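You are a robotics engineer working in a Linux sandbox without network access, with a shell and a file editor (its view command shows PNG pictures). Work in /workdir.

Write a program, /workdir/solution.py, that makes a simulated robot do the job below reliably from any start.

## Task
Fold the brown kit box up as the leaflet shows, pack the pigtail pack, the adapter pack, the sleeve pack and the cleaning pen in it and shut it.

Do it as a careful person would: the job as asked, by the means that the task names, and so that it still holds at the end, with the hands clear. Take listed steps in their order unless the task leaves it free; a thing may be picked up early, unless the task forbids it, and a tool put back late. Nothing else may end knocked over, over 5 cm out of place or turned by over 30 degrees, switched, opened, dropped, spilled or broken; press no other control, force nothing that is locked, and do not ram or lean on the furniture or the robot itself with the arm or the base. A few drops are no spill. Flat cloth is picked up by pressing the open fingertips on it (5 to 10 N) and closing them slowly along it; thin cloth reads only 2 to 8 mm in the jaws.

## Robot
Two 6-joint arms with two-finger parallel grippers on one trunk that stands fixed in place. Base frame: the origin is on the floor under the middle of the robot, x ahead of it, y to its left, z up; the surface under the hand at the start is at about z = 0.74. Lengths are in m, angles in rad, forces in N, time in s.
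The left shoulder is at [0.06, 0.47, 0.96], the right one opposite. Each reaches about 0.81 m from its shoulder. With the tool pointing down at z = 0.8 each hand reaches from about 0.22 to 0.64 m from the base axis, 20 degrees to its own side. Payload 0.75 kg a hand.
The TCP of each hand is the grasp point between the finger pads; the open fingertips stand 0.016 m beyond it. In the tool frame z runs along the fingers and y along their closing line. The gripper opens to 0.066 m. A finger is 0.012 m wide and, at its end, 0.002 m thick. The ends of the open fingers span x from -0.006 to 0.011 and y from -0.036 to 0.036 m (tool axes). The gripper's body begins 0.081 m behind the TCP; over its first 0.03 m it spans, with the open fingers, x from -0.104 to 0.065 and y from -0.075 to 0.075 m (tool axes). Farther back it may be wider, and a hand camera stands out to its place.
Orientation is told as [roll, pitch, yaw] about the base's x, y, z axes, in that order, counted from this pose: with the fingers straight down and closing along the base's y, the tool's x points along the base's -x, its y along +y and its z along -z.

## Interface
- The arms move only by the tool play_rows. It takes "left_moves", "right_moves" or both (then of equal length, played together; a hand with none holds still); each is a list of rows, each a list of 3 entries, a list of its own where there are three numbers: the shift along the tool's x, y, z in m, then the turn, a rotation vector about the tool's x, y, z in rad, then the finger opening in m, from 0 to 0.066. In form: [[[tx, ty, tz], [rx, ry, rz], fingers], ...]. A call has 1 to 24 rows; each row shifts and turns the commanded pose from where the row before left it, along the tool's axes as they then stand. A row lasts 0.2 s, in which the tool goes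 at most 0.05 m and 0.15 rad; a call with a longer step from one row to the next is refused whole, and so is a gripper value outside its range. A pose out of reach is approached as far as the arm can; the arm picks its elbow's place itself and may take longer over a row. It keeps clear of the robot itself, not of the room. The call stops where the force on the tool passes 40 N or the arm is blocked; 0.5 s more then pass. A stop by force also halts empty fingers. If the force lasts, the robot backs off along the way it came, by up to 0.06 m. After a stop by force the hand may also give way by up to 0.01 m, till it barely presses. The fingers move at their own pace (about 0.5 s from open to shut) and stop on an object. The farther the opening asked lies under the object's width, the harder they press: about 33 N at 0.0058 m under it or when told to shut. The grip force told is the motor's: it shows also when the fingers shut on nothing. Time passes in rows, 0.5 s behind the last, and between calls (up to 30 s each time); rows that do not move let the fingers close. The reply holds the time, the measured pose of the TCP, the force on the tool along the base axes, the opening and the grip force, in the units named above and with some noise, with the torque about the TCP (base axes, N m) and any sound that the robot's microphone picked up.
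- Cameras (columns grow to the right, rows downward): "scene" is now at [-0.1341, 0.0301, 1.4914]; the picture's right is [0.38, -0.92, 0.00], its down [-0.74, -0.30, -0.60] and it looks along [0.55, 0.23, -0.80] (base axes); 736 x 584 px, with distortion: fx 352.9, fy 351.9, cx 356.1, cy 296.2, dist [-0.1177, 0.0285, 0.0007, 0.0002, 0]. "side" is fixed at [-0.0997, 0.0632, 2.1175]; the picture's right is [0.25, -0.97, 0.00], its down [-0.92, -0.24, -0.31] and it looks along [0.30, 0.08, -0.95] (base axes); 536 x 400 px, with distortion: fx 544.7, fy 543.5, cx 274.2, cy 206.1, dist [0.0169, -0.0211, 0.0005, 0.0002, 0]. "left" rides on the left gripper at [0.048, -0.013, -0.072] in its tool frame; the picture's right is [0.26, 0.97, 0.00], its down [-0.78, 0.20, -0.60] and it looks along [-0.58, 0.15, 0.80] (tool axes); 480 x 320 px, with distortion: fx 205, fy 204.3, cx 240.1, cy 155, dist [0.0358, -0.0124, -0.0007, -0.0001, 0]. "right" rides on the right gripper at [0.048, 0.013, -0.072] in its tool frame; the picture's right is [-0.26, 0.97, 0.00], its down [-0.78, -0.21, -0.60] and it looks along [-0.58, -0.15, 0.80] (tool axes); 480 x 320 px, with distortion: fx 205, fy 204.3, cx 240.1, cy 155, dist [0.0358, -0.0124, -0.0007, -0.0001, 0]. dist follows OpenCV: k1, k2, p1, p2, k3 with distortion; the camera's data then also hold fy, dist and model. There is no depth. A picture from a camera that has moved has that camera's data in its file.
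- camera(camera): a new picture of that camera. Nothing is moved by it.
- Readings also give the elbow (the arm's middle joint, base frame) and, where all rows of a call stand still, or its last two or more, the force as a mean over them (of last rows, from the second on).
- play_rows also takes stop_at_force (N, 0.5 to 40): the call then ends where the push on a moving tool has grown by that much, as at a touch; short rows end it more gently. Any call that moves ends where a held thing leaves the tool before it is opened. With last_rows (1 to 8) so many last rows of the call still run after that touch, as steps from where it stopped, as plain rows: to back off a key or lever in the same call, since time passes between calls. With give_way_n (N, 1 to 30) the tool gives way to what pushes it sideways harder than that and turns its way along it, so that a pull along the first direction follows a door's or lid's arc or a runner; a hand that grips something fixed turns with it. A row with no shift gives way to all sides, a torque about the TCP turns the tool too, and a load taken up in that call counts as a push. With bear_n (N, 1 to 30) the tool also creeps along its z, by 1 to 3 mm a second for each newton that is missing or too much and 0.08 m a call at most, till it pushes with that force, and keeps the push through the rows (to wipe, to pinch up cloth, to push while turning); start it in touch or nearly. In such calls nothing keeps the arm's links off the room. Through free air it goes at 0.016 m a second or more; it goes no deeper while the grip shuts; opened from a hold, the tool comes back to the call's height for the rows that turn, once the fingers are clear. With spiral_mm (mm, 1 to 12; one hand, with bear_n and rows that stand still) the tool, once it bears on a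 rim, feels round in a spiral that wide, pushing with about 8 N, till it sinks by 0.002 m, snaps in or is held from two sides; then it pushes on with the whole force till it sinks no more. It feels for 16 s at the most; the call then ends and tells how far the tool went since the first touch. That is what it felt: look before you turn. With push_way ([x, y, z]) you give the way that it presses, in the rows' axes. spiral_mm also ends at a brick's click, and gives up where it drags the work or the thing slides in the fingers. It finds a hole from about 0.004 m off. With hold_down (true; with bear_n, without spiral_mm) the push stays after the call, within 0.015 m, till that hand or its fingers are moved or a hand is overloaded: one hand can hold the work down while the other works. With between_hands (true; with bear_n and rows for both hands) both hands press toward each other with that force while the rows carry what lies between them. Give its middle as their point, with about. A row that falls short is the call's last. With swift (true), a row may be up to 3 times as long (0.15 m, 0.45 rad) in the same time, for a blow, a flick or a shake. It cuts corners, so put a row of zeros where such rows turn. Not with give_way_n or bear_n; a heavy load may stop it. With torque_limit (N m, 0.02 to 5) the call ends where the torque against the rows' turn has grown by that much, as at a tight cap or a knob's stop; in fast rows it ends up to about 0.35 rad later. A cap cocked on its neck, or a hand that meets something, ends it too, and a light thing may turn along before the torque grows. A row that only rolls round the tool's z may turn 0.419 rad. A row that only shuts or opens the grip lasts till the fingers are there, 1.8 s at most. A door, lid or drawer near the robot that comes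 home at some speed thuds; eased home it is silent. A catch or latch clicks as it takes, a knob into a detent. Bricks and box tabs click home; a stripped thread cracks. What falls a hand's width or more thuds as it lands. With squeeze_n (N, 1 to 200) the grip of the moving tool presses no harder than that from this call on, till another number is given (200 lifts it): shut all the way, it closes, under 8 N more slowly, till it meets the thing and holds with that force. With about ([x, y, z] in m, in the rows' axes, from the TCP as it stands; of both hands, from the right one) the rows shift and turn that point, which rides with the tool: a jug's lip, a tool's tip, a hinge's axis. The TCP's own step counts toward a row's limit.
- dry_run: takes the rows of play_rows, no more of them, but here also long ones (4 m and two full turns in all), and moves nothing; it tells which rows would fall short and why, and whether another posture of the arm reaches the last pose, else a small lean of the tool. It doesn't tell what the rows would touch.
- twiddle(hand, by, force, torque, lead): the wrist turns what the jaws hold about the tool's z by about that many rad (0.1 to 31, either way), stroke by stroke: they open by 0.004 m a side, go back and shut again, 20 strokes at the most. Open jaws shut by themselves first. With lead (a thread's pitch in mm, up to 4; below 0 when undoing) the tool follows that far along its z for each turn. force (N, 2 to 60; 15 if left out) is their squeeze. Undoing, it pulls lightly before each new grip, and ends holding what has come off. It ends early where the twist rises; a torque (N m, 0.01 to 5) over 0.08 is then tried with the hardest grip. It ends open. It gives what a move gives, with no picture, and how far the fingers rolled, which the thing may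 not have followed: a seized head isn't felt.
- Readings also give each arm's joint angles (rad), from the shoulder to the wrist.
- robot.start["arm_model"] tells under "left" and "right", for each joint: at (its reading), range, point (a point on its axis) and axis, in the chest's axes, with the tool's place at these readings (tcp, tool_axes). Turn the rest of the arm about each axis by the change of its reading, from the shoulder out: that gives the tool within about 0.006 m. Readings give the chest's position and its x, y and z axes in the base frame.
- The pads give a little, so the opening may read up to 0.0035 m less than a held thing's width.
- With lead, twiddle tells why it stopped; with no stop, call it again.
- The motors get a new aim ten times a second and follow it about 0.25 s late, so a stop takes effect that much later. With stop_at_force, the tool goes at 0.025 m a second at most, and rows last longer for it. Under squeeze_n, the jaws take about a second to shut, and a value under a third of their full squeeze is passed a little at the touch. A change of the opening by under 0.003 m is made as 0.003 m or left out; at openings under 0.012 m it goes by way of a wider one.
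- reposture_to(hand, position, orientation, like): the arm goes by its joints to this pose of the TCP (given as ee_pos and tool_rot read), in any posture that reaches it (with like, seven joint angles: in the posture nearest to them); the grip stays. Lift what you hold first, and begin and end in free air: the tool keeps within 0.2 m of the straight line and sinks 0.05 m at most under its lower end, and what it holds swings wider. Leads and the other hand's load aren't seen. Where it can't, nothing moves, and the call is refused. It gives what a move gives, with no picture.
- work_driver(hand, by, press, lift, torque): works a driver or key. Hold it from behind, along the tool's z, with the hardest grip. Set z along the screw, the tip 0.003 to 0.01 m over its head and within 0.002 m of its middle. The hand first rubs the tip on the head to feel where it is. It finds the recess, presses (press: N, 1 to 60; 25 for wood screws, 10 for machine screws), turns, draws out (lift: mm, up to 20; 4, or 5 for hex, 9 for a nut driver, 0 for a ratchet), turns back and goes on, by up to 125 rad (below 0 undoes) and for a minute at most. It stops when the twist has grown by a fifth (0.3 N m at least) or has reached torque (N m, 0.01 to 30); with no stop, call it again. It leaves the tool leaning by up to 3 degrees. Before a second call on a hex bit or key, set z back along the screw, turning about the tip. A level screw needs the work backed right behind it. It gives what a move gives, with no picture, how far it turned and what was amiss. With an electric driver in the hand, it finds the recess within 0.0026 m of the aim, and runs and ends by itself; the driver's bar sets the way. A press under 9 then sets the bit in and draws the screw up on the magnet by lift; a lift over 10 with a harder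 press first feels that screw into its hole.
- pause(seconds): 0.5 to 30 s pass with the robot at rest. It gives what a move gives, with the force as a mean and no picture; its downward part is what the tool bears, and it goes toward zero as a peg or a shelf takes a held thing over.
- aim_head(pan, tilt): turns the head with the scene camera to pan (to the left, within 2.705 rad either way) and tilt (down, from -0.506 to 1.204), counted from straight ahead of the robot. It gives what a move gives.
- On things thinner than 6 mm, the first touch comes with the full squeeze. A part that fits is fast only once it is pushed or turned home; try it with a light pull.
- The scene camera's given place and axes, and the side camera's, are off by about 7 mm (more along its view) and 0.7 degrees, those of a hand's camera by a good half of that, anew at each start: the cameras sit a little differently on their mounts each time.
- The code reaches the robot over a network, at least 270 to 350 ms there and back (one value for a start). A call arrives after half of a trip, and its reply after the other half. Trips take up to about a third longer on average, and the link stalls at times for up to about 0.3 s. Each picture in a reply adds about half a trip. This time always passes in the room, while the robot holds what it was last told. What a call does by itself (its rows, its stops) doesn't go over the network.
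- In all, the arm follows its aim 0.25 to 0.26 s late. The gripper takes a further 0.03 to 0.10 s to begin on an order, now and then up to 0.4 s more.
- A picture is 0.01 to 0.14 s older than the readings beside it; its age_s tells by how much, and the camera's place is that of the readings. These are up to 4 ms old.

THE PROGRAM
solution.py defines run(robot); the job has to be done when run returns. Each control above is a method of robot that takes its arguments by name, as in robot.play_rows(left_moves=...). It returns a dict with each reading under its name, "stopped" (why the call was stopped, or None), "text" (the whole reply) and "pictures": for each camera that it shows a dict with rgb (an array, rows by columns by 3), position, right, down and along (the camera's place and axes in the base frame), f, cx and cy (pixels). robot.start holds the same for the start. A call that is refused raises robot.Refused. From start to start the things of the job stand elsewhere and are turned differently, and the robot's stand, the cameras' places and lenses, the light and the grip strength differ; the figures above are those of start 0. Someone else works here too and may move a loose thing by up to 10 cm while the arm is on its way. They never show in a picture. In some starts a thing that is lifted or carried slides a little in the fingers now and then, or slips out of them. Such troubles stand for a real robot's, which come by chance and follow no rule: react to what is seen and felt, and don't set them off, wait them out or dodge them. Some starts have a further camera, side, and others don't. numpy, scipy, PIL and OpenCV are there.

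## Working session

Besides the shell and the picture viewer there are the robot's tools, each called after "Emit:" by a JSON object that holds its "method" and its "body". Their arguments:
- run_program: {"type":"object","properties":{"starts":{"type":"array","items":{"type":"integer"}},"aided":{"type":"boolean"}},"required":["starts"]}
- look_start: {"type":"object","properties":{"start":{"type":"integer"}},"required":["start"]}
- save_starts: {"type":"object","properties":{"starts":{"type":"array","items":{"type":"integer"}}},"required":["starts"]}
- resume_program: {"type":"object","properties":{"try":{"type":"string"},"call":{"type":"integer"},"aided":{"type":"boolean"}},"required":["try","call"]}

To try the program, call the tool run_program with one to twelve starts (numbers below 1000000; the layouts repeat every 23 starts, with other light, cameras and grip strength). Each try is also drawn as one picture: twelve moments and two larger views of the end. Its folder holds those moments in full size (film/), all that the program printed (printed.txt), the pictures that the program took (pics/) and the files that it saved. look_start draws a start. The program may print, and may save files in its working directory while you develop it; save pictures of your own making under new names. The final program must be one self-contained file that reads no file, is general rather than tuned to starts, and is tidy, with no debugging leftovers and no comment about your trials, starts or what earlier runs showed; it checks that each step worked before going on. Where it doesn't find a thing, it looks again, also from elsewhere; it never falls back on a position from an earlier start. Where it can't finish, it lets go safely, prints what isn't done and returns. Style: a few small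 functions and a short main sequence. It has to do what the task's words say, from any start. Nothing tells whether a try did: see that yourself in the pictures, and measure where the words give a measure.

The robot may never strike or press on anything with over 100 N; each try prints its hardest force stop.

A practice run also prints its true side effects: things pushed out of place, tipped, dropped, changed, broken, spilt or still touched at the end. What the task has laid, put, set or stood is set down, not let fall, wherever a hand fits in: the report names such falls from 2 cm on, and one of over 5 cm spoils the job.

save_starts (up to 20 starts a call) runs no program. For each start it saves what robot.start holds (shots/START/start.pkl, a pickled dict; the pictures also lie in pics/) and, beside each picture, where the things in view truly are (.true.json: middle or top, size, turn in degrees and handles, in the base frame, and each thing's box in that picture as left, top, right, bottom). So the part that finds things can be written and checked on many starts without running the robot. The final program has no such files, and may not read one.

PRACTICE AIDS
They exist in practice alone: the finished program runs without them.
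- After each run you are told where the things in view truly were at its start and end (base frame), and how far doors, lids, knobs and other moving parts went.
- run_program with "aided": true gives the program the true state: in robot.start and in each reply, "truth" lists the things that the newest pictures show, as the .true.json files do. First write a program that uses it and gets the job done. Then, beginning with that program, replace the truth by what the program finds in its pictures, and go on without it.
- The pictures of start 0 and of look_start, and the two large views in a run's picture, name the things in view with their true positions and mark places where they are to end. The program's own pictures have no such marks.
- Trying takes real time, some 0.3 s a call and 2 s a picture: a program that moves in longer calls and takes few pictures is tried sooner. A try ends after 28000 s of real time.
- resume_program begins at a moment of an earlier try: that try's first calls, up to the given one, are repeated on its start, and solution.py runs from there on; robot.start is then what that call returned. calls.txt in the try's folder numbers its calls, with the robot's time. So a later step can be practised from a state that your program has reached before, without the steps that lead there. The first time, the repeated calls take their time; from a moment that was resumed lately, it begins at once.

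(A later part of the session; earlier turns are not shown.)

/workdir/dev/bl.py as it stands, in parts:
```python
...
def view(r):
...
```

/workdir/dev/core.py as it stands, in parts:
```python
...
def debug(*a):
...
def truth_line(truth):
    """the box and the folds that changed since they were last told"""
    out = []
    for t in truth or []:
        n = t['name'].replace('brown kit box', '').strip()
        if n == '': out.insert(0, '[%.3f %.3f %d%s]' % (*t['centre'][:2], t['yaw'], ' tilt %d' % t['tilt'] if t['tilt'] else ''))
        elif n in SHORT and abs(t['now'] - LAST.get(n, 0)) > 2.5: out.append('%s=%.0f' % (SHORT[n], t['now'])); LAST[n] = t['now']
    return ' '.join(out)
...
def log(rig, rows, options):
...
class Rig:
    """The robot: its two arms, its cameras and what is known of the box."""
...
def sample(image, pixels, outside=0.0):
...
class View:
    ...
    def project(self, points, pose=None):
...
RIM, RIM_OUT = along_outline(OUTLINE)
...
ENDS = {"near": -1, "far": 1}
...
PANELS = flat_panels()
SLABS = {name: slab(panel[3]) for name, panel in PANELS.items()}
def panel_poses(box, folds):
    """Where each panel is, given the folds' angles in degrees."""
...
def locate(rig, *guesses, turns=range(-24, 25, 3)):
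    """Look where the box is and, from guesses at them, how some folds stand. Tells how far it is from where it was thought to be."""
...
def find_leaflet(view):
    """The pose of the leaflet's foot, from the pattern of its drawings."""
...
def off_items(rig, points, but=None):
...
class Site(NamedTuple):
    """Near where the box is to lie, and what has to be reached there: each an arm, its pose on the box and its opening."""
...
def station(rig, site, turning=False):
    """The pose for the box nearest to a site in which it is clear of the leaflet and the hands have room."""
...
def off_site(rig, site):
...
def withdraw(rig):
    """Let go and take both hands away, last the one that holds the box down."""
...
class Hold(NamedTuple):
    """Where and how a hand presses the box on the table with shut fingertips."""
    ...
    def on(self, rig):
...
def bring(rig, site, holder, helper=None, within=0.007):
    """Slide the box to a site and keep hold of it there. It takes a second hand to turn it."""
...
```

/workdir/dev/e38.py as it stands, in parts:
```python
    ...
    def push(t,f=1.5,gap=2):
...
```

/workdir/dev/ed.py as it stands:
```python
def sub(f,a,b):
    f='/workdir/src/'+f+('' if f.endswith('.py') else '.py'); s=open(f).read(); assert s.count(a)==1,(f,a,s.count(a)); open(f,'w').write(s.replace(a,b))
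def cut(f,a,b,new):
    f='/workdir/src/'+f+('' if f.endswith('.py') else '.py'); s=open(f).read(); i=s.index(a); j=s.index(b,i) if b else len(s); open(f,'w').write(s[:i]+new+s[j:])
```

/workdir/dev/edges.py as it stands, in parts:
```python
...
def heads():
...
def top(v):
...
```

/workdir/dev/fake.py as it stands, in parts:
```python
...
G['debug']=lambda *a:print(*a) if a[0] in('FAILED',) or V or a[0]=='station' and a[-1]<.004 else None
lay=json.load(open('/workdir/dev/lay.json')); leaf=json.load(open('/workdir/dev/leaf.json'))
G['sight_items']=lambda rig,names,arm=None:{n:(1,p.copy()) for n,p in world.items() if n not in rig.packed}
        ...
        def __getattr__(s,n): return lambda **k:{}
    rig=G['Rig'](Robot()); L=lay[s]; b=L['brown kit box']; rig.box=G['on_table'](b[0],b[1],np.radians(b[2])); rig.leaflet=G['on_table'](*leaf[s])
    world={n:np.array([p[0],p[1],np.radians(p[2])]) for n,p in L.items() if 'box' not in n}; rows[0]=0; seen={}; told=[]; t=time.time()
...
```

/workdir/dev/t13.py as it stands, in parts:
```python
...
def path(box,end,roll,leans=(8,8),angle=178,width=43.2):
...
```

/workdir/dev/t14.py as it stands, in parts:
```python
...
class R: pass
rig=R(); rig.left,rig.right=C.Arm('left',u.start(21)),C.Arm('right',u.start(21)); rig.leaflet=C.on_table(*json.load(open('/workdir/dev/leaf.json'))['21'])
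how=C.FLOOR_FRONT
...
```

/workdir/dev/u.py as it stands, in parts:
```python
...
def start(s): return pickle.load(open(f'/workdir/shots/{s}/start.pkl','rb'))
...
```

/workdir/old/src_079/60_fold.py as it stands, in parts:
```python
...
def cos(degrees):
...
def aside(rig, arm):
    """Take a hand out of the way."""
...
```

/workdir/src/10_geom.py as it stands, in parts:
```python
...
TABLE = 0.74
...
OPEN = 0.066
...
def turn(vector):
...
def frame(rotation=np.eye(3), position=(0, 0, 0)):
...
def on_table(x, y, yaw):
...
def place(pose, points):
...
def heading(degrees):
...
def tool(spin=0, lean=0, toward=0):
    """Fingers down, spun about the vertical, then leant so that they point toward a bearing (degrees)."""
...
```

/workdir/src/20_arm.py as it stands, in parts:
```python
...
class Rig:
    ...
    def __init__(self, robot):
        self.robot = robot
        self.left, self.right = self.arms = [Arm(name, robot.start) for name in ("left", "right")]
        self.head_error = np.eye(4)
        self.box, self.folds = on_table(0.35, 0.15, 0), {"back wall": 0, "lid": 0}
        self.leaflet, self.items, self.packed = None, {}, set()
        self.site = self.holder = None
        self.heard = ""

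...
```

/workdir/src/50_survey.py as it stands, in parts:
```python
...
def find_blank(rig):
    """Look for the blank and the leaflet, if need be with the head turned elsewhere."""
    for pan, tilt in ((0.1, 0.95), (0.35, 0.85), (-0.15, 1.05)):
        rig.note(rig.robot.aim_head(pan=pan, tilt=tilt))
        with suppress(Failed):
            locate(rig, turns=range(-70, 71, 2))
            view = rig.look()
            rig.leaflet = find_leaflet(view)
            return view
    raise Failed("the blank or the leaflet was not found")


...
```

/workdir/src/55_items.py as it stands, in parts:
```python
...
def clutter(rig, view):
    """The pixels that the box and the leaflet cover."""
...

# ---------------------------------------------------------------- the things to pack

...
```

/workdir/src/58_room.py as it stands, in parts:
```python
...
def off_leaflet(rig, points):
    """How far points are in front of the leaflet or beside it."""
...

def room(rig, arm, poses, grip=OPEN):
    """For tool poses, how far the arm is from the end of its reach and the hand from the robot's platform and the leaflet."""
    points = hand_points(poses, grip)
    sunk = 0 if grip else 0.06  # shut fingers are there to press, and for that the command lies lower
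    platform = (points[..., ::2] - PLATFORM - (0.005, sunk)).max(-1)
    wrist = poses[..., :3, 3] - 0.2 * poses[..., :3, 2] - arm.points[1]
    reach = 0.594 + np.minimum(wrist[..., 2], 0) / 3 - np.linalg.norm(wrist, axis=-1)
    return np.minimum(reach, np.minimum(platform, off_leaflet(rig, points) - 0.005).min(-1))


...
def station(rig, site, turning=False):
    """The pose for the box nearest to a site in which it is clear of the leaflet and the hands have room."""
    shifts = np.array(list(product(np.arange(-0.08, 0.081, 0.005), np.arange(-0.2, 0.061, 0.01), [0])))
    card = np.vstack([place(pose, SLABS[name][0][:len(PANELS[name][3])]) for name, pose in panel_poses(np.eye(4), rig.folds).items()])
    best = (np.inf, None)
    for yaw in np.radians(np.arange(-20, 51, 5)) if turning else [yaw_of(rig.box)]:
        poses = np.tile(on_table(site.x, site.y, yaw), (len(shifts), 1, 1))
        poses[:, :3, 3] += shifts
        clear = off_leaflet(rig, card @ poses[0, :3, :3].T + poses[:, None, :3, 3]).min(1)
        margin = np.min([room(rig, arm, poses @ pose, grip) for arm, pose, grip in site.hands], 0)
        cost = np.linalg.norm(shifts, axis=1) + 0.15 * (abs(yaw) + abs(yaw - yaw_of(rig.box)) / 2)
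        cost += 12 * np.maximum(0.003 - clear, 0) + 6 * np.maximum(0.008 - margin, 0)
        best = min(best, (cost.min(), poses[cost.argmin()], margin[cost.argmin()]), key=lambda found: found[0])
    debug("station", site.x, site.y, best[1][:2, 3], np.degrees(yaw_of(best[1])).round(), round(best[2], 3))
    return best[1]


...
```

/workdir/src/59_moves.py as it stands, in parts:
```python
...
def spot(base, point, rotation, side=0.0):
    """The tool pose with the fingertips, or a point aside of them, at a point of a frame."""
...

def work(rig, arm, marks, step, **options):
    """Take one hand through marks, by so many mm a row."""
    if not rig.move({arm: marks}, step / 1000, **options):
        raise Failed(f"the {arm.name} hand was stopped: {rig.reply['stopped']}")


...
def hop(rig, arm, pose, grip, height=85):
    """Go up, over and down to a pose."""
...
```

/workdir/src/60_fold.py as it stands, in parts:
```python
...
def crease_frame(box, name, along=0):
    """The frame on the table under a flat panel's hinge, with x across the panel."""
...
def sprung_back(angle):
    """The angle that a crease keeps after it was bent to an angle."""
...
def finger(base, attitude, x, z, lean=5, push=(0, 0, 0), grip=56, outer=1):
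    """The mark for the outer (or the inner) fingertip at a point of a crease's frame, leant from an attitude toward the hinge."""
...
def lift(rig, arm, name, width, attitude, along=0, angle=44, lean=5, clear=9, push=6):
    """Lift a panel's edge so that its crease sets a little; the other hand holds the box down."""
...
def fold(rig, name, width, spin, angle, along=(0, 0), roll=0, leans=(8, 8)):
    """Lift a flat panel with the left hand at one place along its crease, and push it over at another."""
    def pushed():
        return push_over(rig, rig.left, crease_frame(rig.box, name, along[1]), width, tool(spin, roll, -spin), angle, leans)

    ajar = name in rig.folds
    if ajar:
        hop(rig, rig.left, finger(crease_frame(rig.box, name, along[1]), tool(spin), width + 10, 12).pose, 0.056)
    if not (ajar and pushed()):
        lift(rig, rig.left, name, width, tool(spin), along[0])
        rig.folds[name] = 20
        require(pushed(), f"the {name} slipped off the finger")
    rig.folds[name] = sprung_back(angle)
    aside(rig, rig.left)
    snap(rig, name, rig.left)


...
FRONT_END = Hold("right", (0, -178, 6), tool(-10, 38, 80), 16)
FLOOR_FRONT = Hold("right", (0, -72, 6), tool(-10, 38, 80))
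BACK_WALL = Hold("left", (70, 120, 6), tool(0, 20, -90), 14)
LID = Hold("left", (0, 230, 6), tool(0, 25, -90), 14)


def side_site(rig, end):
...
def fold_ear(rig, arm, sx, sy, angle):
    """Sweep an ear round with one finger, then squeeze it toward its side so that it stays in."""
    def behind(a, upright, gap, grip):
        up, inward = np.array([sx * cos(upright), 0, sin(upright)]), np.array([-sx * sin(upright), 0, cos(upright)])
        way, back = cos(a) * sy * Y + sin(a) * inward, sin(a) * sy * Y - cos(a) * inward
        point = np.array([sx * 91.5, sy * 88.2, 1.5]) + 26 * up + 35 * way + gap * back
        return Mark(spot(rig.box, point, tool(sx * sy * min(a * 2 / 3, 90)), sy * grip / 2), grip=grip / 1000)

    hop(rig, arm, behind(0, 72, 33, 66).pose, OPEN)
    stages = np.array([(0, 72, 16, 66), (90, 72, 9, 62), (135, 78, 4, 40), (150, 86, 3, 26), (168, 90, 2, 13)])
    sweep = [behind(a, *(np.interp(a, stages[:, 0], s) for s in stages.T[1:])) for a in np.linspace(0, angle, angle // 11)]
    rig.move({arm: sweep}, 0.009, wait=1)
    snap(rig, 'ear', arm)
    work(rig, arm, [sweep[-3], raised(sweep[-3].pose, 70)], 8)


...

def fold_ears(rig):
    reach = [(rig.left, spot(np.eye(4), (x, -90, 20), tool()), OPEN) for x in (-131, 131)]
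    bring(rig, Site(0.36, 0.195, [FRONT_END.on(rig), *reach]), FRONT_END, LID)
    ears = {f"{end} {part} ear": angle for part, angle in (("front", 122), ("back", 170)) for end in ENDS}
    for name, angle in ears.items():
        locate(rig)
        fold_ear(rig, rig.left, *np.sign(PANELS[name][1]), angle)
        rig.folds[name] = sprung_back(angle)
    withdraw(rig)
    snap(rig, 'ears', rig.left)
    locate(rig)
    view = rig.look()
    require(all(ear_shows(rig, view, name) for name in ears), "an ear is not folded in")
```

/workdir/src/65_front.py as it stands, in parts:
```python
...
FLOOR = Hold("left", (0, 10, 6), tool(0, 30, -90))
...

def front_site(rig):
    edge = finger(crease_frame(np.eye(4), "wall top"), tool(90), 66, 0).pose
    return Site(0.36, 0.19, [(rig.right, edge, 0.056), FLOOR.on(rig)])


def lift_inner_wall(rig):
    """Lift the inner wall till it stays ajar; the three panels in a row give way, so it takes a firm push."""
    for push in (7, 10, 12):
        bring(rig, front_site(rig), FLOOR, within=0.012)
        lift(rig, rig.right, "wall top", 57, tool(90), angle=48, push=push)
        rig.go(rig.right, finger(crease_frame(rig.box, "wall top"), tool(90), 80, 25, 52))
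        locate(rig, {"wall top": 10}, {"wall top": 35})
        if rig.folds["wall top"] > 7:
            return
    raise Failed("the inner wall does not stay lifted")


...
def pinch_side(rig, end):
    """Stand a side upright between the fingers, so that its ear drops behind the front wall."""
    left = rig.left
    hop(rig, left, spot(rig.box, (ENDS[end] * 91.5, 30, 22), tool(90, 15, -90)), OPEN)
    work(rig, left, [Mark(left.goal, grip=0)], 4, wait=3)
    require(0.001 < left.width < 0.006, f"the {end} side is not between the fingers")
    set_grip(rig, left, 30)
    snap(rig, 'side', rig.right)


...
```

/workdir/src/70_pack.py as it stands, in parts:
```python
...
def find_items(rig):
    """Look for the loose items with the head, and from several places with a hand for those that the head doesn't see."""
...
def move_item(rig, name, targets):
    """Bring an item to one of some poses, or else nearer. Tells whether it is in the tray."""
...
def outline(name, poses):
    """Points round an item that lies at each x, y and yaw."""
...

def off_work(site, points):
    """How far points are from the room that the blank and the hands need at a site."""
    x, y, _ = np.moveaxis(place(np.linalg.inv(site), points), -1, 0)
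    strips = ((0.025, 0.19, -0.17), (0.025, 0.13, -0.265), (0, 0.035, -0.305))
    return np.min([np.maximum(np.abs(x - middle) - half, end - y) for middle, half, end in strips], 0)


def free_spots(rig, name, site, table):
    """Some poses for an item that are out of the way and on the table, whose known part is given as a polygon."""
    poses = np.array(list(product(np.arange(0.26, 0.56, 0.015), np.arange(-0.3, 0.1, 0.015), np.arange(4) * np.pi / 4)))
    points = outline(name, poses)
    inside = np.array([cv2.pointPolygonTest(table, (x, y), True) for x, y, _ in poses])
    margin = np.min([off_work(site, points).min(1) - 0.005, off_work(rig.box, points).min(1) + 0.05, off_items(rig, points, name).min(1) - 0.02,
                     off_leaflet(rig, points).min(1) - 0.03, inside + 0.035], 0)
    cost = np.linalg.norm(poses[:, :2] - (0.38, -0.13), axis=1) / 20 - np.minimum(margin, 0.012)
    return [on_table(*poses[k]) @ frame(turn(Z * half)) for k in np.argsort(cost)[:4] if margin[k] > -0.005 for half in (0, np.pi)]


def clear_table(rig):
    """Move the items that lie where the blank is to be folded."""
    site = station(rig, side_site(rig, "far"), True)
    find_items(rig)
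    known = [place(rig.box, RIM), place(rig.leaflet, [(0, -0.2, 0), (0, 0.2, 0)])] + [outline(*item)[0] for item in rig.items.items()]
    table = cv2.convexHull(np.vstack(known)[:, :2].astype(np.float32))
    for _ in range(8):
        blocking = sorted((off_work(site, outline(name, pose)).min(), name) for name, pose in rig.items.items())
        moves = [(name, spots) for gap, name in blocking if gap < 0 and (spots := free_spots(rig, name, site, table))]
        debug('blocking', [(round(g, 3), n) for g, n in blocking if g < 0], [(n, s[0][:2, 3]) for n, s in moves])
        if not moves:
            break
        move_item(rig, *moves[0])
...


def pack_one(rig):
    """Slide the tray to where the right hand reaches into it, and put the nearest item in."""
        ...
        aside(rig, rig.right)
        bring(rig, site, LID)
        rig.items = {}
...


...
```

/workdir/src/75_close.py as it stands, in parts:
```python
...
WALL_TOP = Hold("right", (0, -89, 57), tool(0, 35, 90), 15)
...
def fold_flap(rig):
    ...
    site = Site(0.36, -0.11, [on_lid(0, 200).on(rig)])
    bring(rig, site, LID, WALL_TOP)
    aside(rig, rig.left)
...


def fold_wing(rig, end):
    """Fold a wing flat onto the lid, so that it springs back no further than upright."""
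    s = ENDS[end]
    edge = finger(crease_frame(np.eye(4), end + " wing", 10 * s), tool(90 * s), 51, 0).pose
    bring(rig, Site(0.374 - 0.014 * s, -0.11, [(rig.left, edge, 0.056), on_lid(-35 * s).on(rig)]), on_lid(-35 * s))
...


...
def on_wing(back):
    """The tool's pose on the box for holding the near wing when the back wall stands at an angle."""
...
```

View /workdir/dev/a.png

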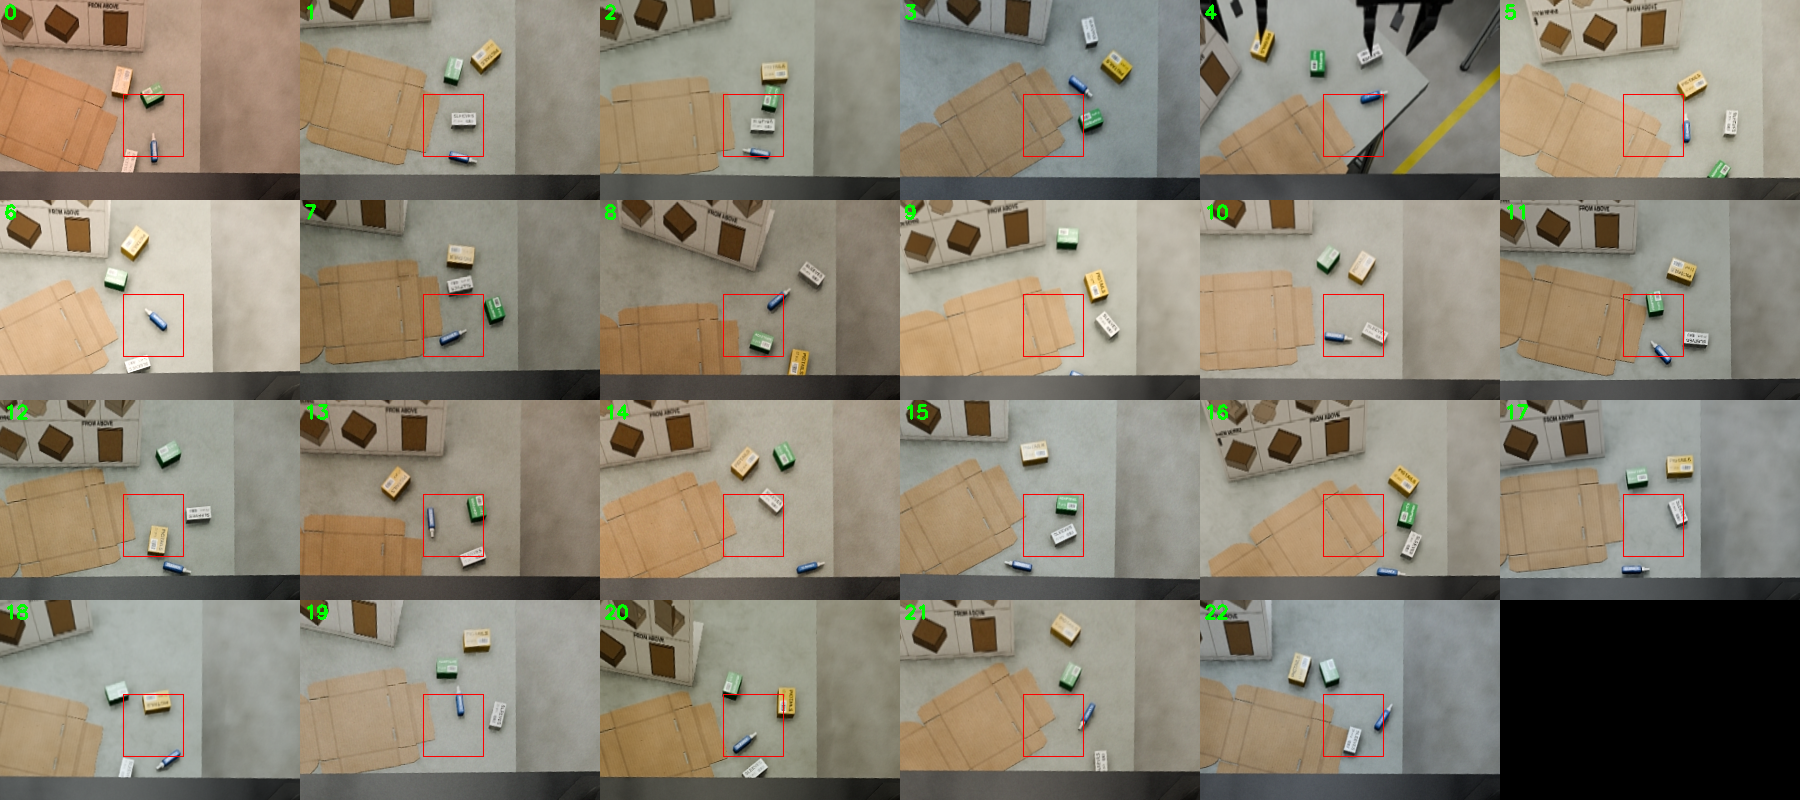

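```bash
cd /workdir/dev; python3 - <<'E'
from ed import *
sub('55_items.py','''# ---------------------------------------------------------------- the things to pack''','''def find_edges(rig, view):
    """The table's edges to the right of the box: for each long, straight step in brightness, its outward normal and its offset."""
    light, covered = np.log(view.colour.sum(2) + 30), clutter(rig, view) + view.hidden
    middle, offsets, edges = np.array([0.42, -0.05, TABLE]), np.arange(0.03, 0.45, 0.004), []
    for bearing in np.arange(-160, -19, 1.5):
        out = heading(bearing)
        lines = middle + offsets[:, None, None] * out + np.arange(-0.25, 0.25, 0.01)[:, None] * heading(bearing + 90)
        inner, outer = view.project(lines - 0.005 * out), view.project(lines + 0.005 * out)
        seen = sample(covered, inner, 1) + sample(covered, outer, 1) == 0
        steps = np.abs((np.tanh((sample(light, inner) - sample(light, outer)) / 0.06) * seen).sum(1))
        edges += [np.r_[out, middle @ out + offset] for offset in offsets[steps > np.maximum(0.7 * seen.sum(1), 16)]]
    return np.array(edges + [np.r_[-Y, 1]])


# ---------------------------------------------------------------- the things to pack''')
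E
cd ..; ./mk.py; cd dev; cat > t19.py <<'E'
from edges import *
import time
H=heads(); lay=json.load(open('lay.json')); leaf=json.load(open('leaf.json')); ims=[]
class R: pass
for s,v in sorted(H.items(),key=lambda k:k[0]%23):
    rig=R(); b=lay[str(s%23)]['brown kit box']; rig.box=C.on_table(b[0],b[1],np.radians(b[2])); rig.folds={}; rig.leaflet=C.on_table(*leaf[str(s%23)])
    t=time.time(); E=C.find_edges(rig,v); im=top(v)
    x,y=np.meshgrid(np.arange(.75,0.15,-.003),np.arange(.35,-.55,-.003),indexing='ij'); d=(E[:,3]-np.stack([x,y,x*0],-1)@E[:,:3].T).min(-1)
    im[np.abs(d)<.002]=(0,0,255); cv2.putText(im,'%d %d'%(s%23,len(E)),(4,18),0,.6,(0,255,0),2); ims.append(cv2.resize(im,None,fx=.7,fy=.7,interpolation=cv2.INTER_AREA))
print(time.time()-t)
ims+=[ims[0]*0]*(-len(ims)%9); cv2.imwrite('a.png',np.vstack([np.hstack(ims[k:k+9]) for k in range(0,len(ims),9)]))
E
python3 t19.py
```

```text
0.15400004386901855
```

View /workdir/dev/a.png

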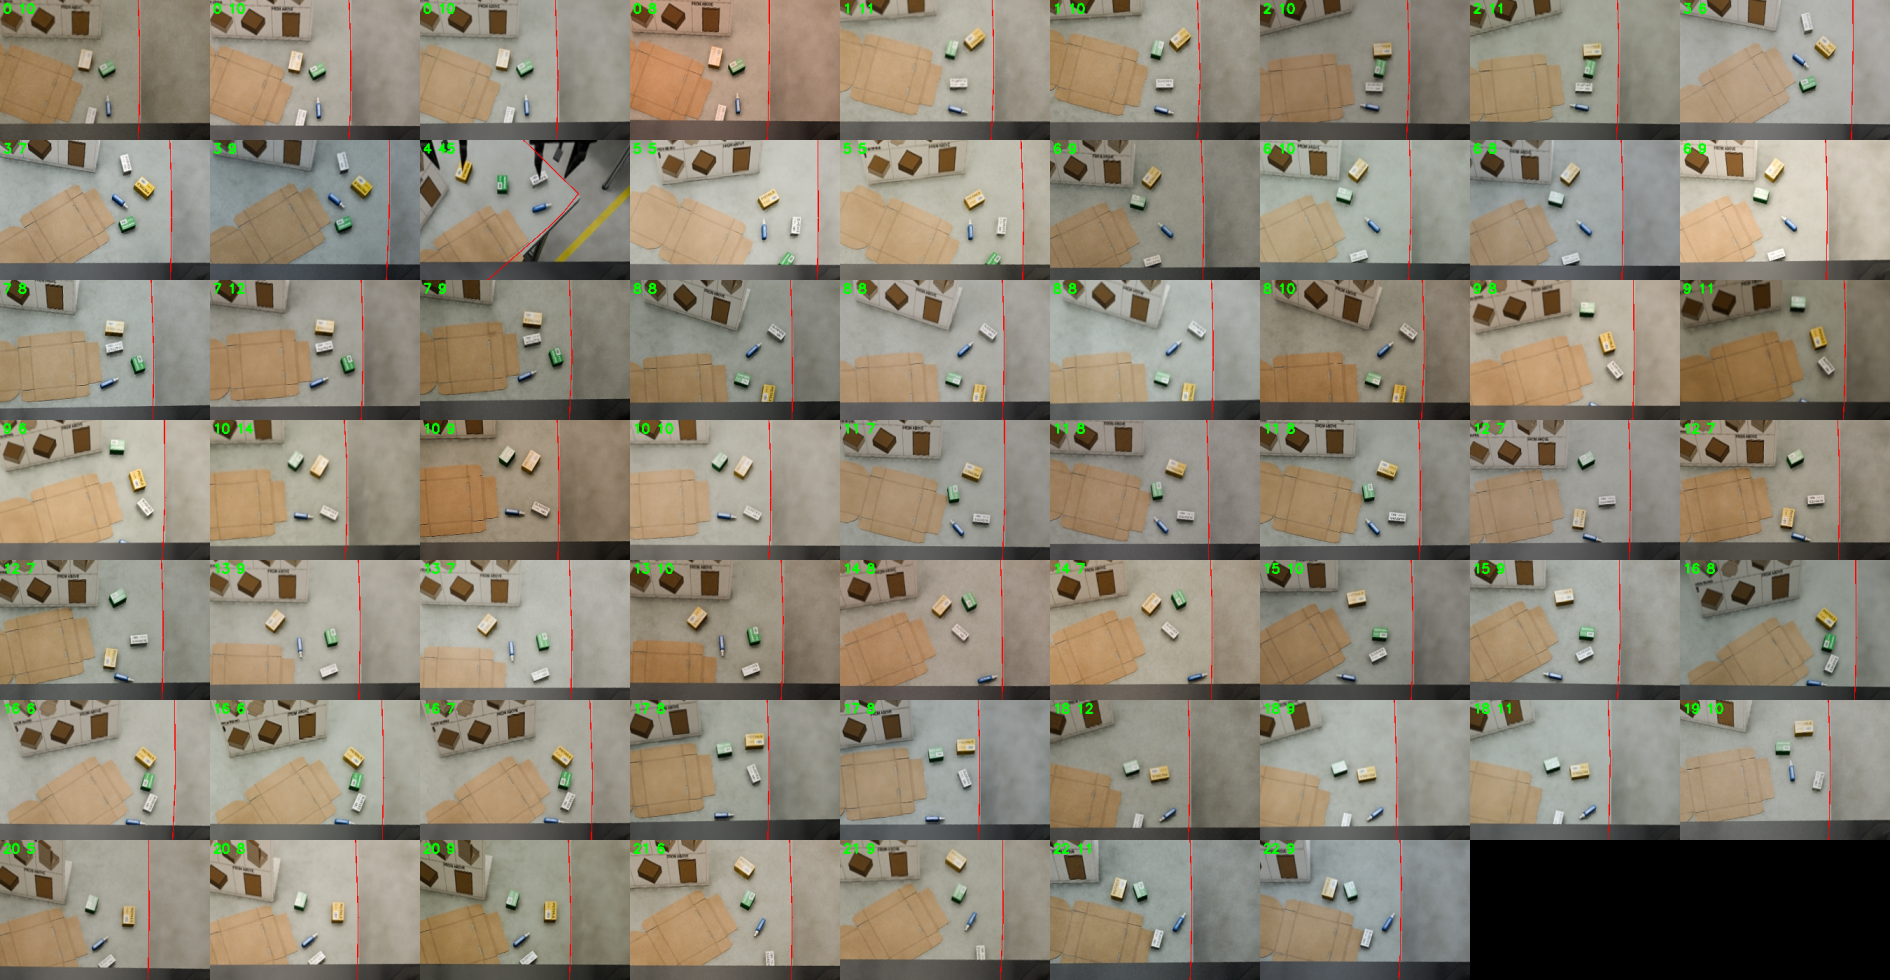

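```bash
cd /workdir/dev; python3 - <<'E'
from edges import *
H=heads(); lay=json.load(open('lay.json')); leaf=json.load(open('leaf.json')); out={}
class R: pass
for s,v in H.items():
    rig=R(); b=lay[str(s%23)]['brown kit box']; rig.box=C.on_table(b[0],b[1],np.radians(b[2])); rig.folds={}; rig.leaflet=C.on_table(*leaf[str(s%23)])
    out[s%23]=C.find_edges(rig,v).tolist()
json.dump(out,open('edge.json','w'))
E
sed -i "s|rig.leaflet=G\['on_table'\](\*leaf\[s\])|rig.leaflet=G['on_table'](*leaf[s]); rig.edges=np.array(json.load(open('/workdir/dev/edge.json'))[s])|" fake.py
cd ..; (python3 dev/fake.py -v 0 1 2 3 5 6 7 8 9 10 11 > /tmp/g1.txt &  python3 dev/fake.py -v 12 13 14 15 16 17 18 19 20 21 22 > /tmp/g2.txt; wait); cat /tmp/g1.txt /tmp/g2.txt > /tmp/before.txt
cd dev; python3 - <<'E'
from ed import *
sub('20_arm.py','self.leaflet, self.items, self.packed = None, {}, set()','self.leaflet, self.edges, self.items, self.packed = None, None, {}, set()')
sub('50_survey.py','''            rig.leaflet = find_leaflet(view)
''','''            rig.leaflet = find_leaflet(view)
            rig.edges = find_edges(rig, view)
''')
sub('50_survey.py','"""Look for the blank and the leaflet, if need','"""Look for the blank, the leaflet and the table\'s edges, if need')
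sub('58_room.py','''def room(''','''def off_edge(rig, points):
    """How far points are inside the table's edges."""
    return (rig.edges[:, 3] - points @ rig.edges[:, :3].T).min(-1)


def room(''')
sub('58_room.py','''        clear = off_leaflet(rig, card @ poses[0, :3, :3].T + poses[:, None, :3, 3]).min(1)
''','''        points = card @ poses[0, :3, :3].T + poses[:, None, :3, 3]
        clear = np.minimum(off_leaflet(rig, points).min(1), off_edge(rig, points[:, :4]).min(1) + 0.015)
''')
sub('58_room.py','in which it is clear of the leaflet and the hands have room','in which its floor is on the table, it is clear of the leaflet and the hands have room')
sub('70_pack.py','''def free_spots(rig, name, site, table):
    """Some poses for an item that are out of the way and on the table, whose known part is given as a polygon."""''','''def free_spots(rig, name, site):
    """Some poses on the table for an item that are out of the way."""''')
sub('70_pack.py','''    inside = np.array([cv2.pointPolygonTest(table, (x, y), True) for x, y, _ in poses])
''','')
sub('70_pack.py','inside + 0.035]','off_edge(rig, points).min(1) - 0.015]')
sub('70_pack.py','''    known = [place(rig.box, RIM), place(rig.leaflet, [(0, -0.2, 0), (0, 0.2, 0)])] + [outline(*item)[0] for item in rig.items.items()]
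    table = cv2.convexHull(np.vstack(known)[:, :2].astype(np.float32))
''','')
sub('70_pack.py','free_spots(rig, name, site, table)','free_spots(rig, name, site)')
sub('59_moves.py','''def work(''','''def handy(arm, *poses):
    """The spin, none or half a turn, with which the wrist does not roll to its end in some poses."""
    rolls = [np.pi if q is None else abs(q[5]) for q in map(arm.posture, poses)]
    return 180 * (max(rolls) > 2.85)


def work(''')
sub('60_fold.py','''    ajar = name in rig.folds
''','''    ajar, half = name in rig.folds, handy(rig.left, finger(crease_frame(rig.box, name), tool(spin), width, 0).pose)
''')
sub('60_fold.py','tool(spin, roll, -spin)','tool(spin + half, roll, -spin)')
sub('60_fold.py','along[1]), tool(spin), width + 10','along[1]), tool(spin + half), width + 10')
sub('60_fold.py','width, tool(spin), along[0])','width, tool(spin + half), along[0])')
sub('60_fold.py','''    def behind(a, upright, gap, grip):''','''    def behind(a, upright, gap, grip, half=0):''')
sub('60_fold.py','''tool(sx * sy * min(a * 2 / 3, 90)), sy * grip / 2), grip=grip / 1000)

    hop(rig, arm, behind(0, 72, 33, 66).pose, OPEN)''','''tool(sx * sy * min(a * 2 / 3, 90) + half), cos(half) * sy * grip / 2), grip=grip / 1000)

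    half = handy(arm, *(behind(a, 72, 9, 40).pose for a in np.linspace(0, angle, 8)))
    hop(rig, arm, behind(0, 72, 33, 66, half).pose, OPEN)''')
sub('60_fold.py','for s in stages.T[1:])) for a in','for s in stages.T[1:]), half) for a in')
sub('65_front.py','''    left = rig.left
    hop(rig, left, spot(rig.box, (ENDS[end] * 91.5, 30, 22), tool(90, 15, -90)), OPEN)''','''    left, pose = rig.left, rig.box @ on_side(end)
    hop(rig, left, pose @ frame(tool(handy(left, pose)) @ tool()), OPEN)''')
sub('65_front.py','''def front_site(rig):''','''def on_side(end):
    return spot(np.eye(4), (ENDS[end] * 91.5, 30, 22), tool(90, 15, -90))


def front_site(rig):''')
E
cd ..; ./mk.py; python3 dev/fake.py -v 4 | uniq | cut -c1-200
```

```text
station 0.345 0.195 [0.285 0.175] 35.0 0.012
items {'pig': array([0.601, 0.156, 2.758]), 'ada': array([ 0.544, -0.006,  3.107]), 'sle': array([ 0.568, -0.161,  2.025]), 'cle': array([ 0.45 , -0.175, -1.274])}
blocking [(np.float64(-0.003), 'adapter pack')] [('adapter pack', array([ 0.53 , -0.045]))]
items {'pig': array([0.601, 0.156, 2.758]), 'ada': array([ 0.545, -0.061,  3.142]), 'sle': array([ 0.568, -0.161,  2.025]), 'cle': array([ 0.45 , -0.175, -1.274])}
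blocking [] []
   pressed right 16 10.0 [-0.9  0.3  1.1]
station 0.345 0.195 [0.285 0.175] 35.0 0.012
station 0.345 0.195 [0.27  0.175] 32.0 0.03
   lag right 0
station 0.345 0.195 [0.285 0.175] 35.0 0.012
station 0.345 0.195 [0.27  0.175] 32.0 0.03
   pressed right 20 12.0 [-0.9  0.3  1.1]
station 0.345 0.195 [0.285 0.175] 35.0 0.012
station 0.345 0.195 [0.27  0.175] 32.0 0.03
station 0.399 0.195 [0.399 0.055] 35.0 0.014
station 0.399 0.195 [0.394 0.045] 32.0 0.01
   lag right 0
station 0.399 0.195 [0.399 0.055] 35.0 0.014
station 0.399 0.195 [0.394 0.045] 32.0 0.01
   pressed right 16 10.0 [-0.9  0.3  1.1]
station 0.36 0.195 [0.3   0.165] 40.0 0.008
   pressed left 14 9.0 [ 0.1 -0.1 -0.5]
FAILED fold the ears in the left hand does not reach the box
layout 4 about 149 s adaR (4 s)
    0.237 WRIST l hop:1058<hold:1127<bring:1168<fold_ears:1323
    0.112 WRIST l hop:1059<hold:1127<bring:1168<fold_ears:1323
    0.152 WRIST l press:1117<hold:1129<bring:1168<fold_ears:1323
    0.135 WRIST l press:1119<hold:1129<bring:1168<fold_ears:1323
```

```bash
cd /workdir/dev; python3 - <<'E'
from ed import *
sub('60_fold.py','''LID = Hold("left", (0, 230, 6), tool(0, 25, -90), 14)

''','''

def rear_hold(rig, site):
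    """The left hand's hold behind the tray: on the lid, but nearer where the lid is or will be under the robot's platform."""
    boxes = rig.box, station(rig, site, True)
    free = [point for point in ((0, 230, 6), (55, 190, 6)) if all(place(box, np.divide(point, 1000))[0] > 0.25 for box in boxes)]
    return Hold("left", free[0] if free else (55, 125, 6), tool(0, 25, -90), 14)

''')
sub('60_fold.py','''    s = ENDS[end]
    bring(rig, side_site(rig, end), FLOOR_FRONT, LID)''','''    s, site = ENDS[end], side_site(rig, end)
    bring(rig, site, FLOOR_FRONT, rear_hold(rig, site))''')
sub('60_fold.py','''    reach = [(rig.left, spot(np.eye(4), (x, -90, 20), tool()), OPEN) for x in (-131, 131)]
    bring(rig, Site(0.36, 0.195, [FRONT_END.on(rig), *reach]), FRONT_END, LID)''','''    reach = [(rig.left, spot(np.eye(4), (x, y, 20), tool()), OPEN) for x in (-131, 131) for y in (-90, 90)]
    site = Site(0.36, 0.195, [FRONT_END.on(rig), *reach])
    bring(rig, site, FRONT_END, rear_hold(rig, site))''')
sub('65_front.py','''    edge = finger(crease_frame(np.eye(4), "wall top"), tool(90), 66, 0).pose
    return Site(0.36, 0.19, [(rig.right, edge, 0.056), FLOOR.on(rig)])''','''    edge, root = (finger(crease_frame(np.eye(4), "wall top"), tool(90), x, 0, lean).pose for x, lean in ((66, 5), (-40, 52)))
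    sides = [(rig.left, on_side(end), OPEN) for end in ENDS]
    return Site(0.36, 0.19, [(rig.right, edge, 0.056), (rig.right, root, 0.056), FLOOR.on(rig), *sides])''')
sub('65_front.py','''        bring(rig, front_site(rig), FLOOR, within=0.012)
        lift(''','''        bring(rig, front_site(rig), FLOOR, within=0.012)
        lift(''')
sub('70_pack.py','bring(rig, site, LID)','bring(rig, site, rear_hold(rig, site))')
sub('75_close.py','bring(rig, site, LID, WALL_TOP)','bring(rig, site, rear_hold(rig, site), WALL_TOP)')
sub('75_close.py','''    left = rig.left
    bring(rig, Site(0.375, -0.11, [(left, on_wing(0), 0.04), WALL_TOP.on(rig)]), WALL_TOP, LID)''','''    left, site = rig.left, Site(0.375, -0.11, [(rig.left, on_wing(0), 0.04), WALL_TOP.on(rig)])
    bring(rig, site, WALL_TOP, rear_hold(rig, site))''')
E
cd ..; ./mk.py; python3 dev/fake.py -v 4 | grep -v "pressed\|lag" | uniq | cut -c1-200
```

```text
station 0.345 0.195 [0.285 0.175] 35.0 0.012
items {'pig': array([0.601, 0.156, 2.758]), 'ada': array([ 0.544, -0.006,  3.107]), 'sle': array([ 0.568, -0.161,  2.025]), 'cle': array([ 0.45 , -0.175, -1.274])}
blocking [(np.float64(-0.003), 'adapter pack')] [('adapter pack', array([ 0.53 , -0.045]))]
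items {'pig': array([0.601, 0.156, 2.758]), 'ada': array([ 0.545, -0.061,  3.142]), 'sle': array([ 0.568, -0.161,  2.025]), 'cle': array([ 0.45 , -0.175, -1.274])}
blocking [] []
station 0.345 0.195 [0.285 0.175] 35.0 0.012
station 0.345 0.195 [0.27  0.175] 32.0 0.03
station 0.345 0.195 [0.285 0.175] 35.0 0.012
station 0.345 0.195 [0.27  0.175] 32.0 0.03
station 0.345 0.195 [0.285 0.175] 35.0 0.012
station 0.345 0.195 [0.27  0.175] 32.0 0.03
station 0.399 0.195 [0.399 0.055] 35.0 0.014
station 0.399 0.195 [0.394 0.045] 32.0 0.01
station 0.399 0.195 [0.399 0.055] 35.0 0.014
station 0.399 0.195 [0.394 0.045] 32.0 0.01
station 0.36 0.195 [0.37  0.095] 40.0 -0.013
FAILED fold the ears in the left hand does not reach [0.484 0.098 0.791]
layout 4 about 181 s adaR (4 s)
    0.175 WRIST l hop:1059<hold:1127<bring:1168<fold_ears:1330
    0.162 WRIST l press:1117<hold:1129<bring:1168<fold_ears:1330
    0.153 WRIST l press:1119<hold:1129<bring:1168<fold_ears:1330
    0.126 WRIST r+l slide:1151<bring:1169<fold_ears:1330
    0.162 WRIST r+l slide:1156<bring:1169<fold_ears:1330
    0.162 WRIST l let_go:1051<aside:1077<bring:1170<fold_ears:1330
    0.102 WRIST l aside:1079<bring:1170<fold_ears:1330
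    -0.044 GAP l hop:1058<fold_ear:1307<fold_ears:1334
    -0.003 GAP l hop:1059<fold_ear:1307<fold_ears:1334
    -0.02 GAP l fold_ear:1310<fold_ears:1334
    -0.018 GAP l fold_ear:1312<fold_ears:1334
    -0.021 GAP l hop:1057<fold_ear:1307<fold_ears:1334
```

```bash
cd /workdir; grep "^    [-0-9]" /tmp/before.txt | sed 's/:[0-9]*//g' | awk '{k=$2" "$3" "$4; if(!(k in m)||$1<m[k])m[k]=$1; n[k]++} END{for(k in m)print n[k],m[k],k}' | sort -k3 | head -40
cd dev; cat > t20.py <<'E'
import sys; sys.path.insert(0,'/workdir/dev')
import u, json, numpy as np
from core import *
import core as C
C.debug=lambda *a:None
class Robot: start=u.start(4)
rig=Rig(Robot()); rig.leaflet=on_table(*json.load(open('leaf.json'))['4']); rig.edges=np.array(json.load(open('edge.json'))['4'])
def scan(name,x,y,hands,folds={}):
    rig.folds=folds; out=[]
    for yaw in (10,15,20,25,30,35,40,45,50):
        rig.box=on_table(.3,.1,np.radians(yaw)); b=station(rig,Site(x,y,hands))
        card=np.vstack([place(b@p,SLABS[n][0]) for n,p in panel_poses(np.eye(4),folds).items()])
        out.append('%d:(%d,%d)%+d/%+d'%(yaw,*(b[:2,3]*1e3),1e3*min(room(rig,a,b@p,g) for a,p,g in hands),1e3*off_leaflet(rig,card).min()))
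    print('%-12s'%name,*out)
I=np.eye(4)
if __name__=='__main__':
  for e in ENDS: s=side_site(rig,e); scan(e,*s)
  for sx in(-1,1):
    for sy in (-1,1): scan('ear %d %d'%(sx,sy),.36,.195,[FRONT_END.on(rig),(rig.left,spot(I,(131*sx,90*sy,20),tool()),OPEN),(rig.left,spot(I,(70*sx,65*sy,20),tool(90*sx*sy)),.03)])
  scan('front',*front_site(rig))
  scan('pack',0.34, 0.07, [(rig.right, spot(np.eye(4), (0, 51, 9), tool(90, 20, 90)), OPEN)])
E
python3 t20.py
```

```text
3 0.241 WRIST l hop<hold<bring<place_blank
8 0.2 WRIST l press<hold<bring<place_blank
22 0.278 WRIST l push_over<pushed<fold<fold_wing
4 0.149 WRIST r hop<hold<bring<place_blank
22 0.253 WRIST r let_go<hop<hold<bring<raise_side
3 0.261 WRIST r pick<carry<carry2<move_item<pack_one<pack
6 0.128 WRIST r press<hold<bring<place_blank
3 0.283 WRIST r release<withdraw<fold_ears
3 0.261 WRIST r set_grip<pick<carry<carry2<move_item<pack_one<pack
2 0.283 WRIST r set_grip<release<withdraw<fold_ears
2 0.287 WRIST r slide<bring<fold_ears
2 0.232 WRIST r slide<bring<place_blank
33 0.139 WRIST r+l slide<bring<place_blank
near         10:(354,-5)-27/-5 15:(369,-5)-17/+3 20:(394,-5)+7/+2 25:(389,15)+7/+4 30:(394,35)+10/+2 35:(399,55)+14/+3 40:(394,55)+7/+27 45:(394,25)+7/+74 50:(379,25)+0/+106
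far          10:(330,15)+15/-8 15:(340,15)+19/+3 20:(290,65)+76/+4 25:(274,95)+71/+4 30:(279,115)+79/+2 35:(285,175)+11/+2 40:(315,135)+8/+6 45:(300,125)+8/+46 50:(285,115)+8/+87
ear -1 -1    10:(340,5)-6/-5 15:(330,25)+0/+1 20:(330,35)+2/+6 25:(330,55)+7/+5 30:(335,75)+15/+4 35:(325,105)+18/+4 40:(300,165)+8/+3 45:(290,135)+9/+43 50:(285,95)+10/+103
ear -1 1     10:(350,-5)-13/-3 15:(370,-5)-6/+2 20:(395,-5)+7/+1 25:(405,5)+7/+3 30:(420,15)+10/+4 35:(410,45)+6/+5 40:(370,95)-13/+8 45:(370,55)-13/+63 50:(370,5)-13/+128
ear 1 -1     10:(279,65)-1/-20 15:(285,65)+1/-5 20:(279,75)+20/+2 25:(290,85)+29/+4 30:(290,105)+52/+5 35:(285,175)+39/+2 40:(300,165)+8/+3 45:(290,135)+9/+43 50:(279,105)+8/+98
ear 1 1      10:(350,-5)+50/-3 15:(340,15)+85/+3 20:(290,65)+78/+4 25:(290,85)+63/+4 30:(290,105)+47/+5 35:(310,115)+29/+5 40:(320,135)+10/+4 45:(290,135)+9/+43 50:(279,105)+7/+98
front        10:(360,-10)+5/-4 15:(370,-10)+10/+6 20:(370,10)+9/+4 25:(370,30)+10/+3 30:(370,50)+6/+4 35:(375,60)+6/+12 40:(380,10)+6/+72 45:(375,-10)+0/+113 50:(300,90)-21/+99
pack         10:(390,-39)+64/+2 15:(335,20)+45/+2 20:(325,40)+32/+5 25:(325,60)+13/+4 30:(330,60)+9/+19 35:(325,60)+9/+41 40:(325,60)+7/+62 45:(335,50)+9/+87 50:(330,50)+10/+114
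```

```bash
cd /workdir/dev; python3 - <<'E'
from ed import *
cut('60_fold.py','def fold_ears(rig):','    withdraw(rig)','''def fold_ears(rig):
    ears = {f"{end} {part} ear": angle for part, angle in (("front", 122), ("back", 170)) for end in ENDS}
    for name, angle in ears.items():
        sx, sy = np.sign(PANELS[name][1])
        site = Site(0.36, 0.195, [FRONT_END.on(rig), (rig.left, spot(np.eye(4), (131 * sx, 90 * sy, 20), tool()), OPEN)])
        if off_site(rig, site) > 0.02 or rig.holder is not FRONT_END or not rig.right.push.any():
            aside(rig, rig.left)
            bring(rig, site, FRONT_END, rear_hold(rig, site))
        locate(rig)
        fold_ear(rig, rig.left, sx, sy, angle)
        rig.folds[name] = sprung_back(angle)
''')
cut('70_pack.py','def off_work(','def pack_one(','''def off_strip(box, points, half, end):
    """How far points are from a strip along the box that ends at some y."""
    x, y, _ = np.moveaxis(place(np.linalg.inv(box), points), -1, 0)
    return np.maximum(np.abs(x) - half, end - y)


def off_work(stations, points):
    """How far points are from the blank where it is folded, and from the hands that work on its front at the last of those places."""
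    strips = [(box, half, end) for box in stations for half, end in ((0.165, -0.17), (0.105, -0.22))]
    strips += [(stations[-1], 0.105, -0.26), (stations[-1] @ frame(position=-0.015 * X), 0.035, -0.3)]
    return np.min([off_strip(box, points, half, end) for box, half, end in strips], 0)


def free_spots(rig, name, stations):
    """Some poses on the table for an item that are out of the way."""
    poses = np.array(list(product(np.arange(0.26, 0.63, 0.015), np.arange(-0.3, 0.1, 0.015), np.arange(4) * np.pi / 4)))
    points = outline(name, poses)
    margin = np.min([off_work(stations, points) - 0.005, off_work([rig.box], points) + 0.045, off_items(rig, points, name) - 0.02,
                     off_leaflet(rig, points) - 0.03, off_edge(rig, points) - 0.015], 0).min(1)
    cost = np.linalg.norm(poses[:, :2] - (0.38, -0.13), axis=1) / 20 - np.minimum(margin, 0.012)
    return [on_table(*poses[k]) @ frame(turn(Z * half)) for k in np.argsort(cost)[:4] if margin[k] > -0.005 for half in (0, np.pi)]


def clear_table(rig):
    """Move the items that lie where the blank is to be folded."""
    stations = [station(rig, site, True) for site in (side_site(rig, "far"), side_site(rig, "near"), front_site(rig))]
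    find_items(rig)
    for _ in range(8):
        blocking = sorted((off_work(stations, outline(name, pose)).min(), name) for name, pose in rig.items.items())
        moves = [(name, spots) for gap, name in blocking if gap < 0 and (spots := free_spots(rig, name, stations))]
        debug('blocking', [(round(g, 3), n) for g, n in blocking if g < 0], [(n, s[0][:2, 3]) for n, s in moves])
        if not moves:
            break
        move_item(rig, *moves[0])
        find_items(rig)
    aside(rig, rig.right)


''')
E
cd ..; ./mk.py; python3 dev/fake.py -v 4 | grep -v "pressed\|lag" | uniq | cut -c1-230
```

```text
station 0.345 0.195 [0.285 0.175] 35.0 0.012
station 0.399 0.195 [0.399 0.055] 35.0 0.014
station 0.36 0.19 [0.37 0.05] 30.0 0.007
items {'pig': array([0.601, 0.156, 2.758]), 'ada': array([ 0.544, -0.006,  3.107]), 'sle': array([ 0.568, -0.161,  2.025]), 'cle': array([ 0.45 , -0.175, -1.274])}
blocking [(np.float64(-0.073), 'cleaning pen'), (np.float64(-0.072), 'adapter pack'), (np.float64(-0.014), 'sleeve pack')] [('cleaning pen', array([ 0.62, -0.09])), ('adapter pack', array([ 0.53 , -0.255])), ('sleeve pack', array(
items {'pig': array([0.601, 0.156, 2.758]), 'ada': array([ 0.544, -0.006,  3.107]), 'sle': array([ 0.568, -0.161,  2.025]), 'cle': array([ 0.485, -0.255, -0.785])}
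blocking [(np.float64(-0.072), 'adapter pack'), (np.float64(-0.014), 'sleeve pack')] [('adapter pack', array([ 0.545, -0.24 ])), ('sleeve pack', array([ 0.59, -0.18]))]
items {'pig': array([0.601, 0.156, 2.758]), 'ada': array([ 0.62 , -0.106,  3.142]), 'sle': array([ 0.568, -0.161,  2.025]), 'cle': array([ 0.485, -0.255, -0.785])}
blocking [(np.float64(-0.014), 'sleeve pack')] [('sleeve pack', array([ 0.575, -0.21 ]))]
items {'pig': array([0.601, 0.156, 2.758]), 'ada': array([ 0.62 , -0.106,  3.142]), 'sle': array([ 0.574, -0.209,  0.785]), 'cle': array([ 0.485, -0.255, -0.785])}
blocking [] []
station 0.345 0.195 [0.285 0.175] 35.0 0.012
station 0.345 0.195 [0.27  0.175] 32.0 0.03
station 0.345 0.195 [0.285 0.175] 35.0 0.012
station 0.345 0.195 [0.27  0.175] 32.0 0.03
station 0.345 0.195 [0.285 0.175] 35.0 0.012
station 0.345 0.195 [0.27  0.175] 32.0 0.03
station 0.399 0.195 [0.399 0.055] 35.0 0.014
station 0.399 0.195 [0.394 0.045] 32.0 0.01
station 0.399 0.195 [0.399 0.055] 35.0 0.014
station 0.399 0.195 [0.394 0.045] 32.0 0.01
station 0.36 0.195 [0.335 0.085] 32.0 0.021
station 0.36 0.195 [0.3   0.165] 40.0 0.008
station 0.36 0.195 [0.3   0.165] 40.0 0.009
station 0.36 0.195 [0.37  0.095] 40.0 -0.013
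station 0.36 0.195 [0.41  0.045] 35.0 0.006
station 0.36 0.195 [0.31  0.115] 35.0 0.029
station 0.36 0.195 [0.32  0.135] 40.0 0.011
station 0.36 0.19 [0.38 0.01] 40.0 0.007
FAILED crease the wall top the right hand does not reach [ 0.522 -0.159  0.798]
layout 4 about 367 s cleR adaR sleR (10 s)
    0.2 WRIST l hop:1059<hold:1127<bring:1168<fold_ears:1334
    0.17 WRIST l press:1117<hold:1129<bring:1168<fold_ears:1334
    0.189 WRIST l press:1119<hold:1129<bring:1168<fold_ears:1334
    0.177 WRIST r+l slide:1151<bring:1169<fold_ears:1334
    0.19 WRIST r+l slide:1156<bring:1169<fold_ears:1334
    0.17 WRIST l let_go:1051<aside:1077<bring:1170<fold_ears:1334
    0.275 WRIST l aside:1079<bring:1170<fold_ears:1334
    0.27 WRIST l slide:1151<bring:1172<lift_inner_wall:1364<crease_wall_top:1392
    0.287 WRIST l slide:1156<bring:1172<lift_inner_wall:1364<crease_wall_top:1392
    0.262 WRIST l brace:1135<lift:1216<lift_inner_wall:1365<crease_wall_top:1392
    0.267 WRIST l brace:1136<lift:1216<lift_inner_wall:1365<crease_wall_top:1392
```

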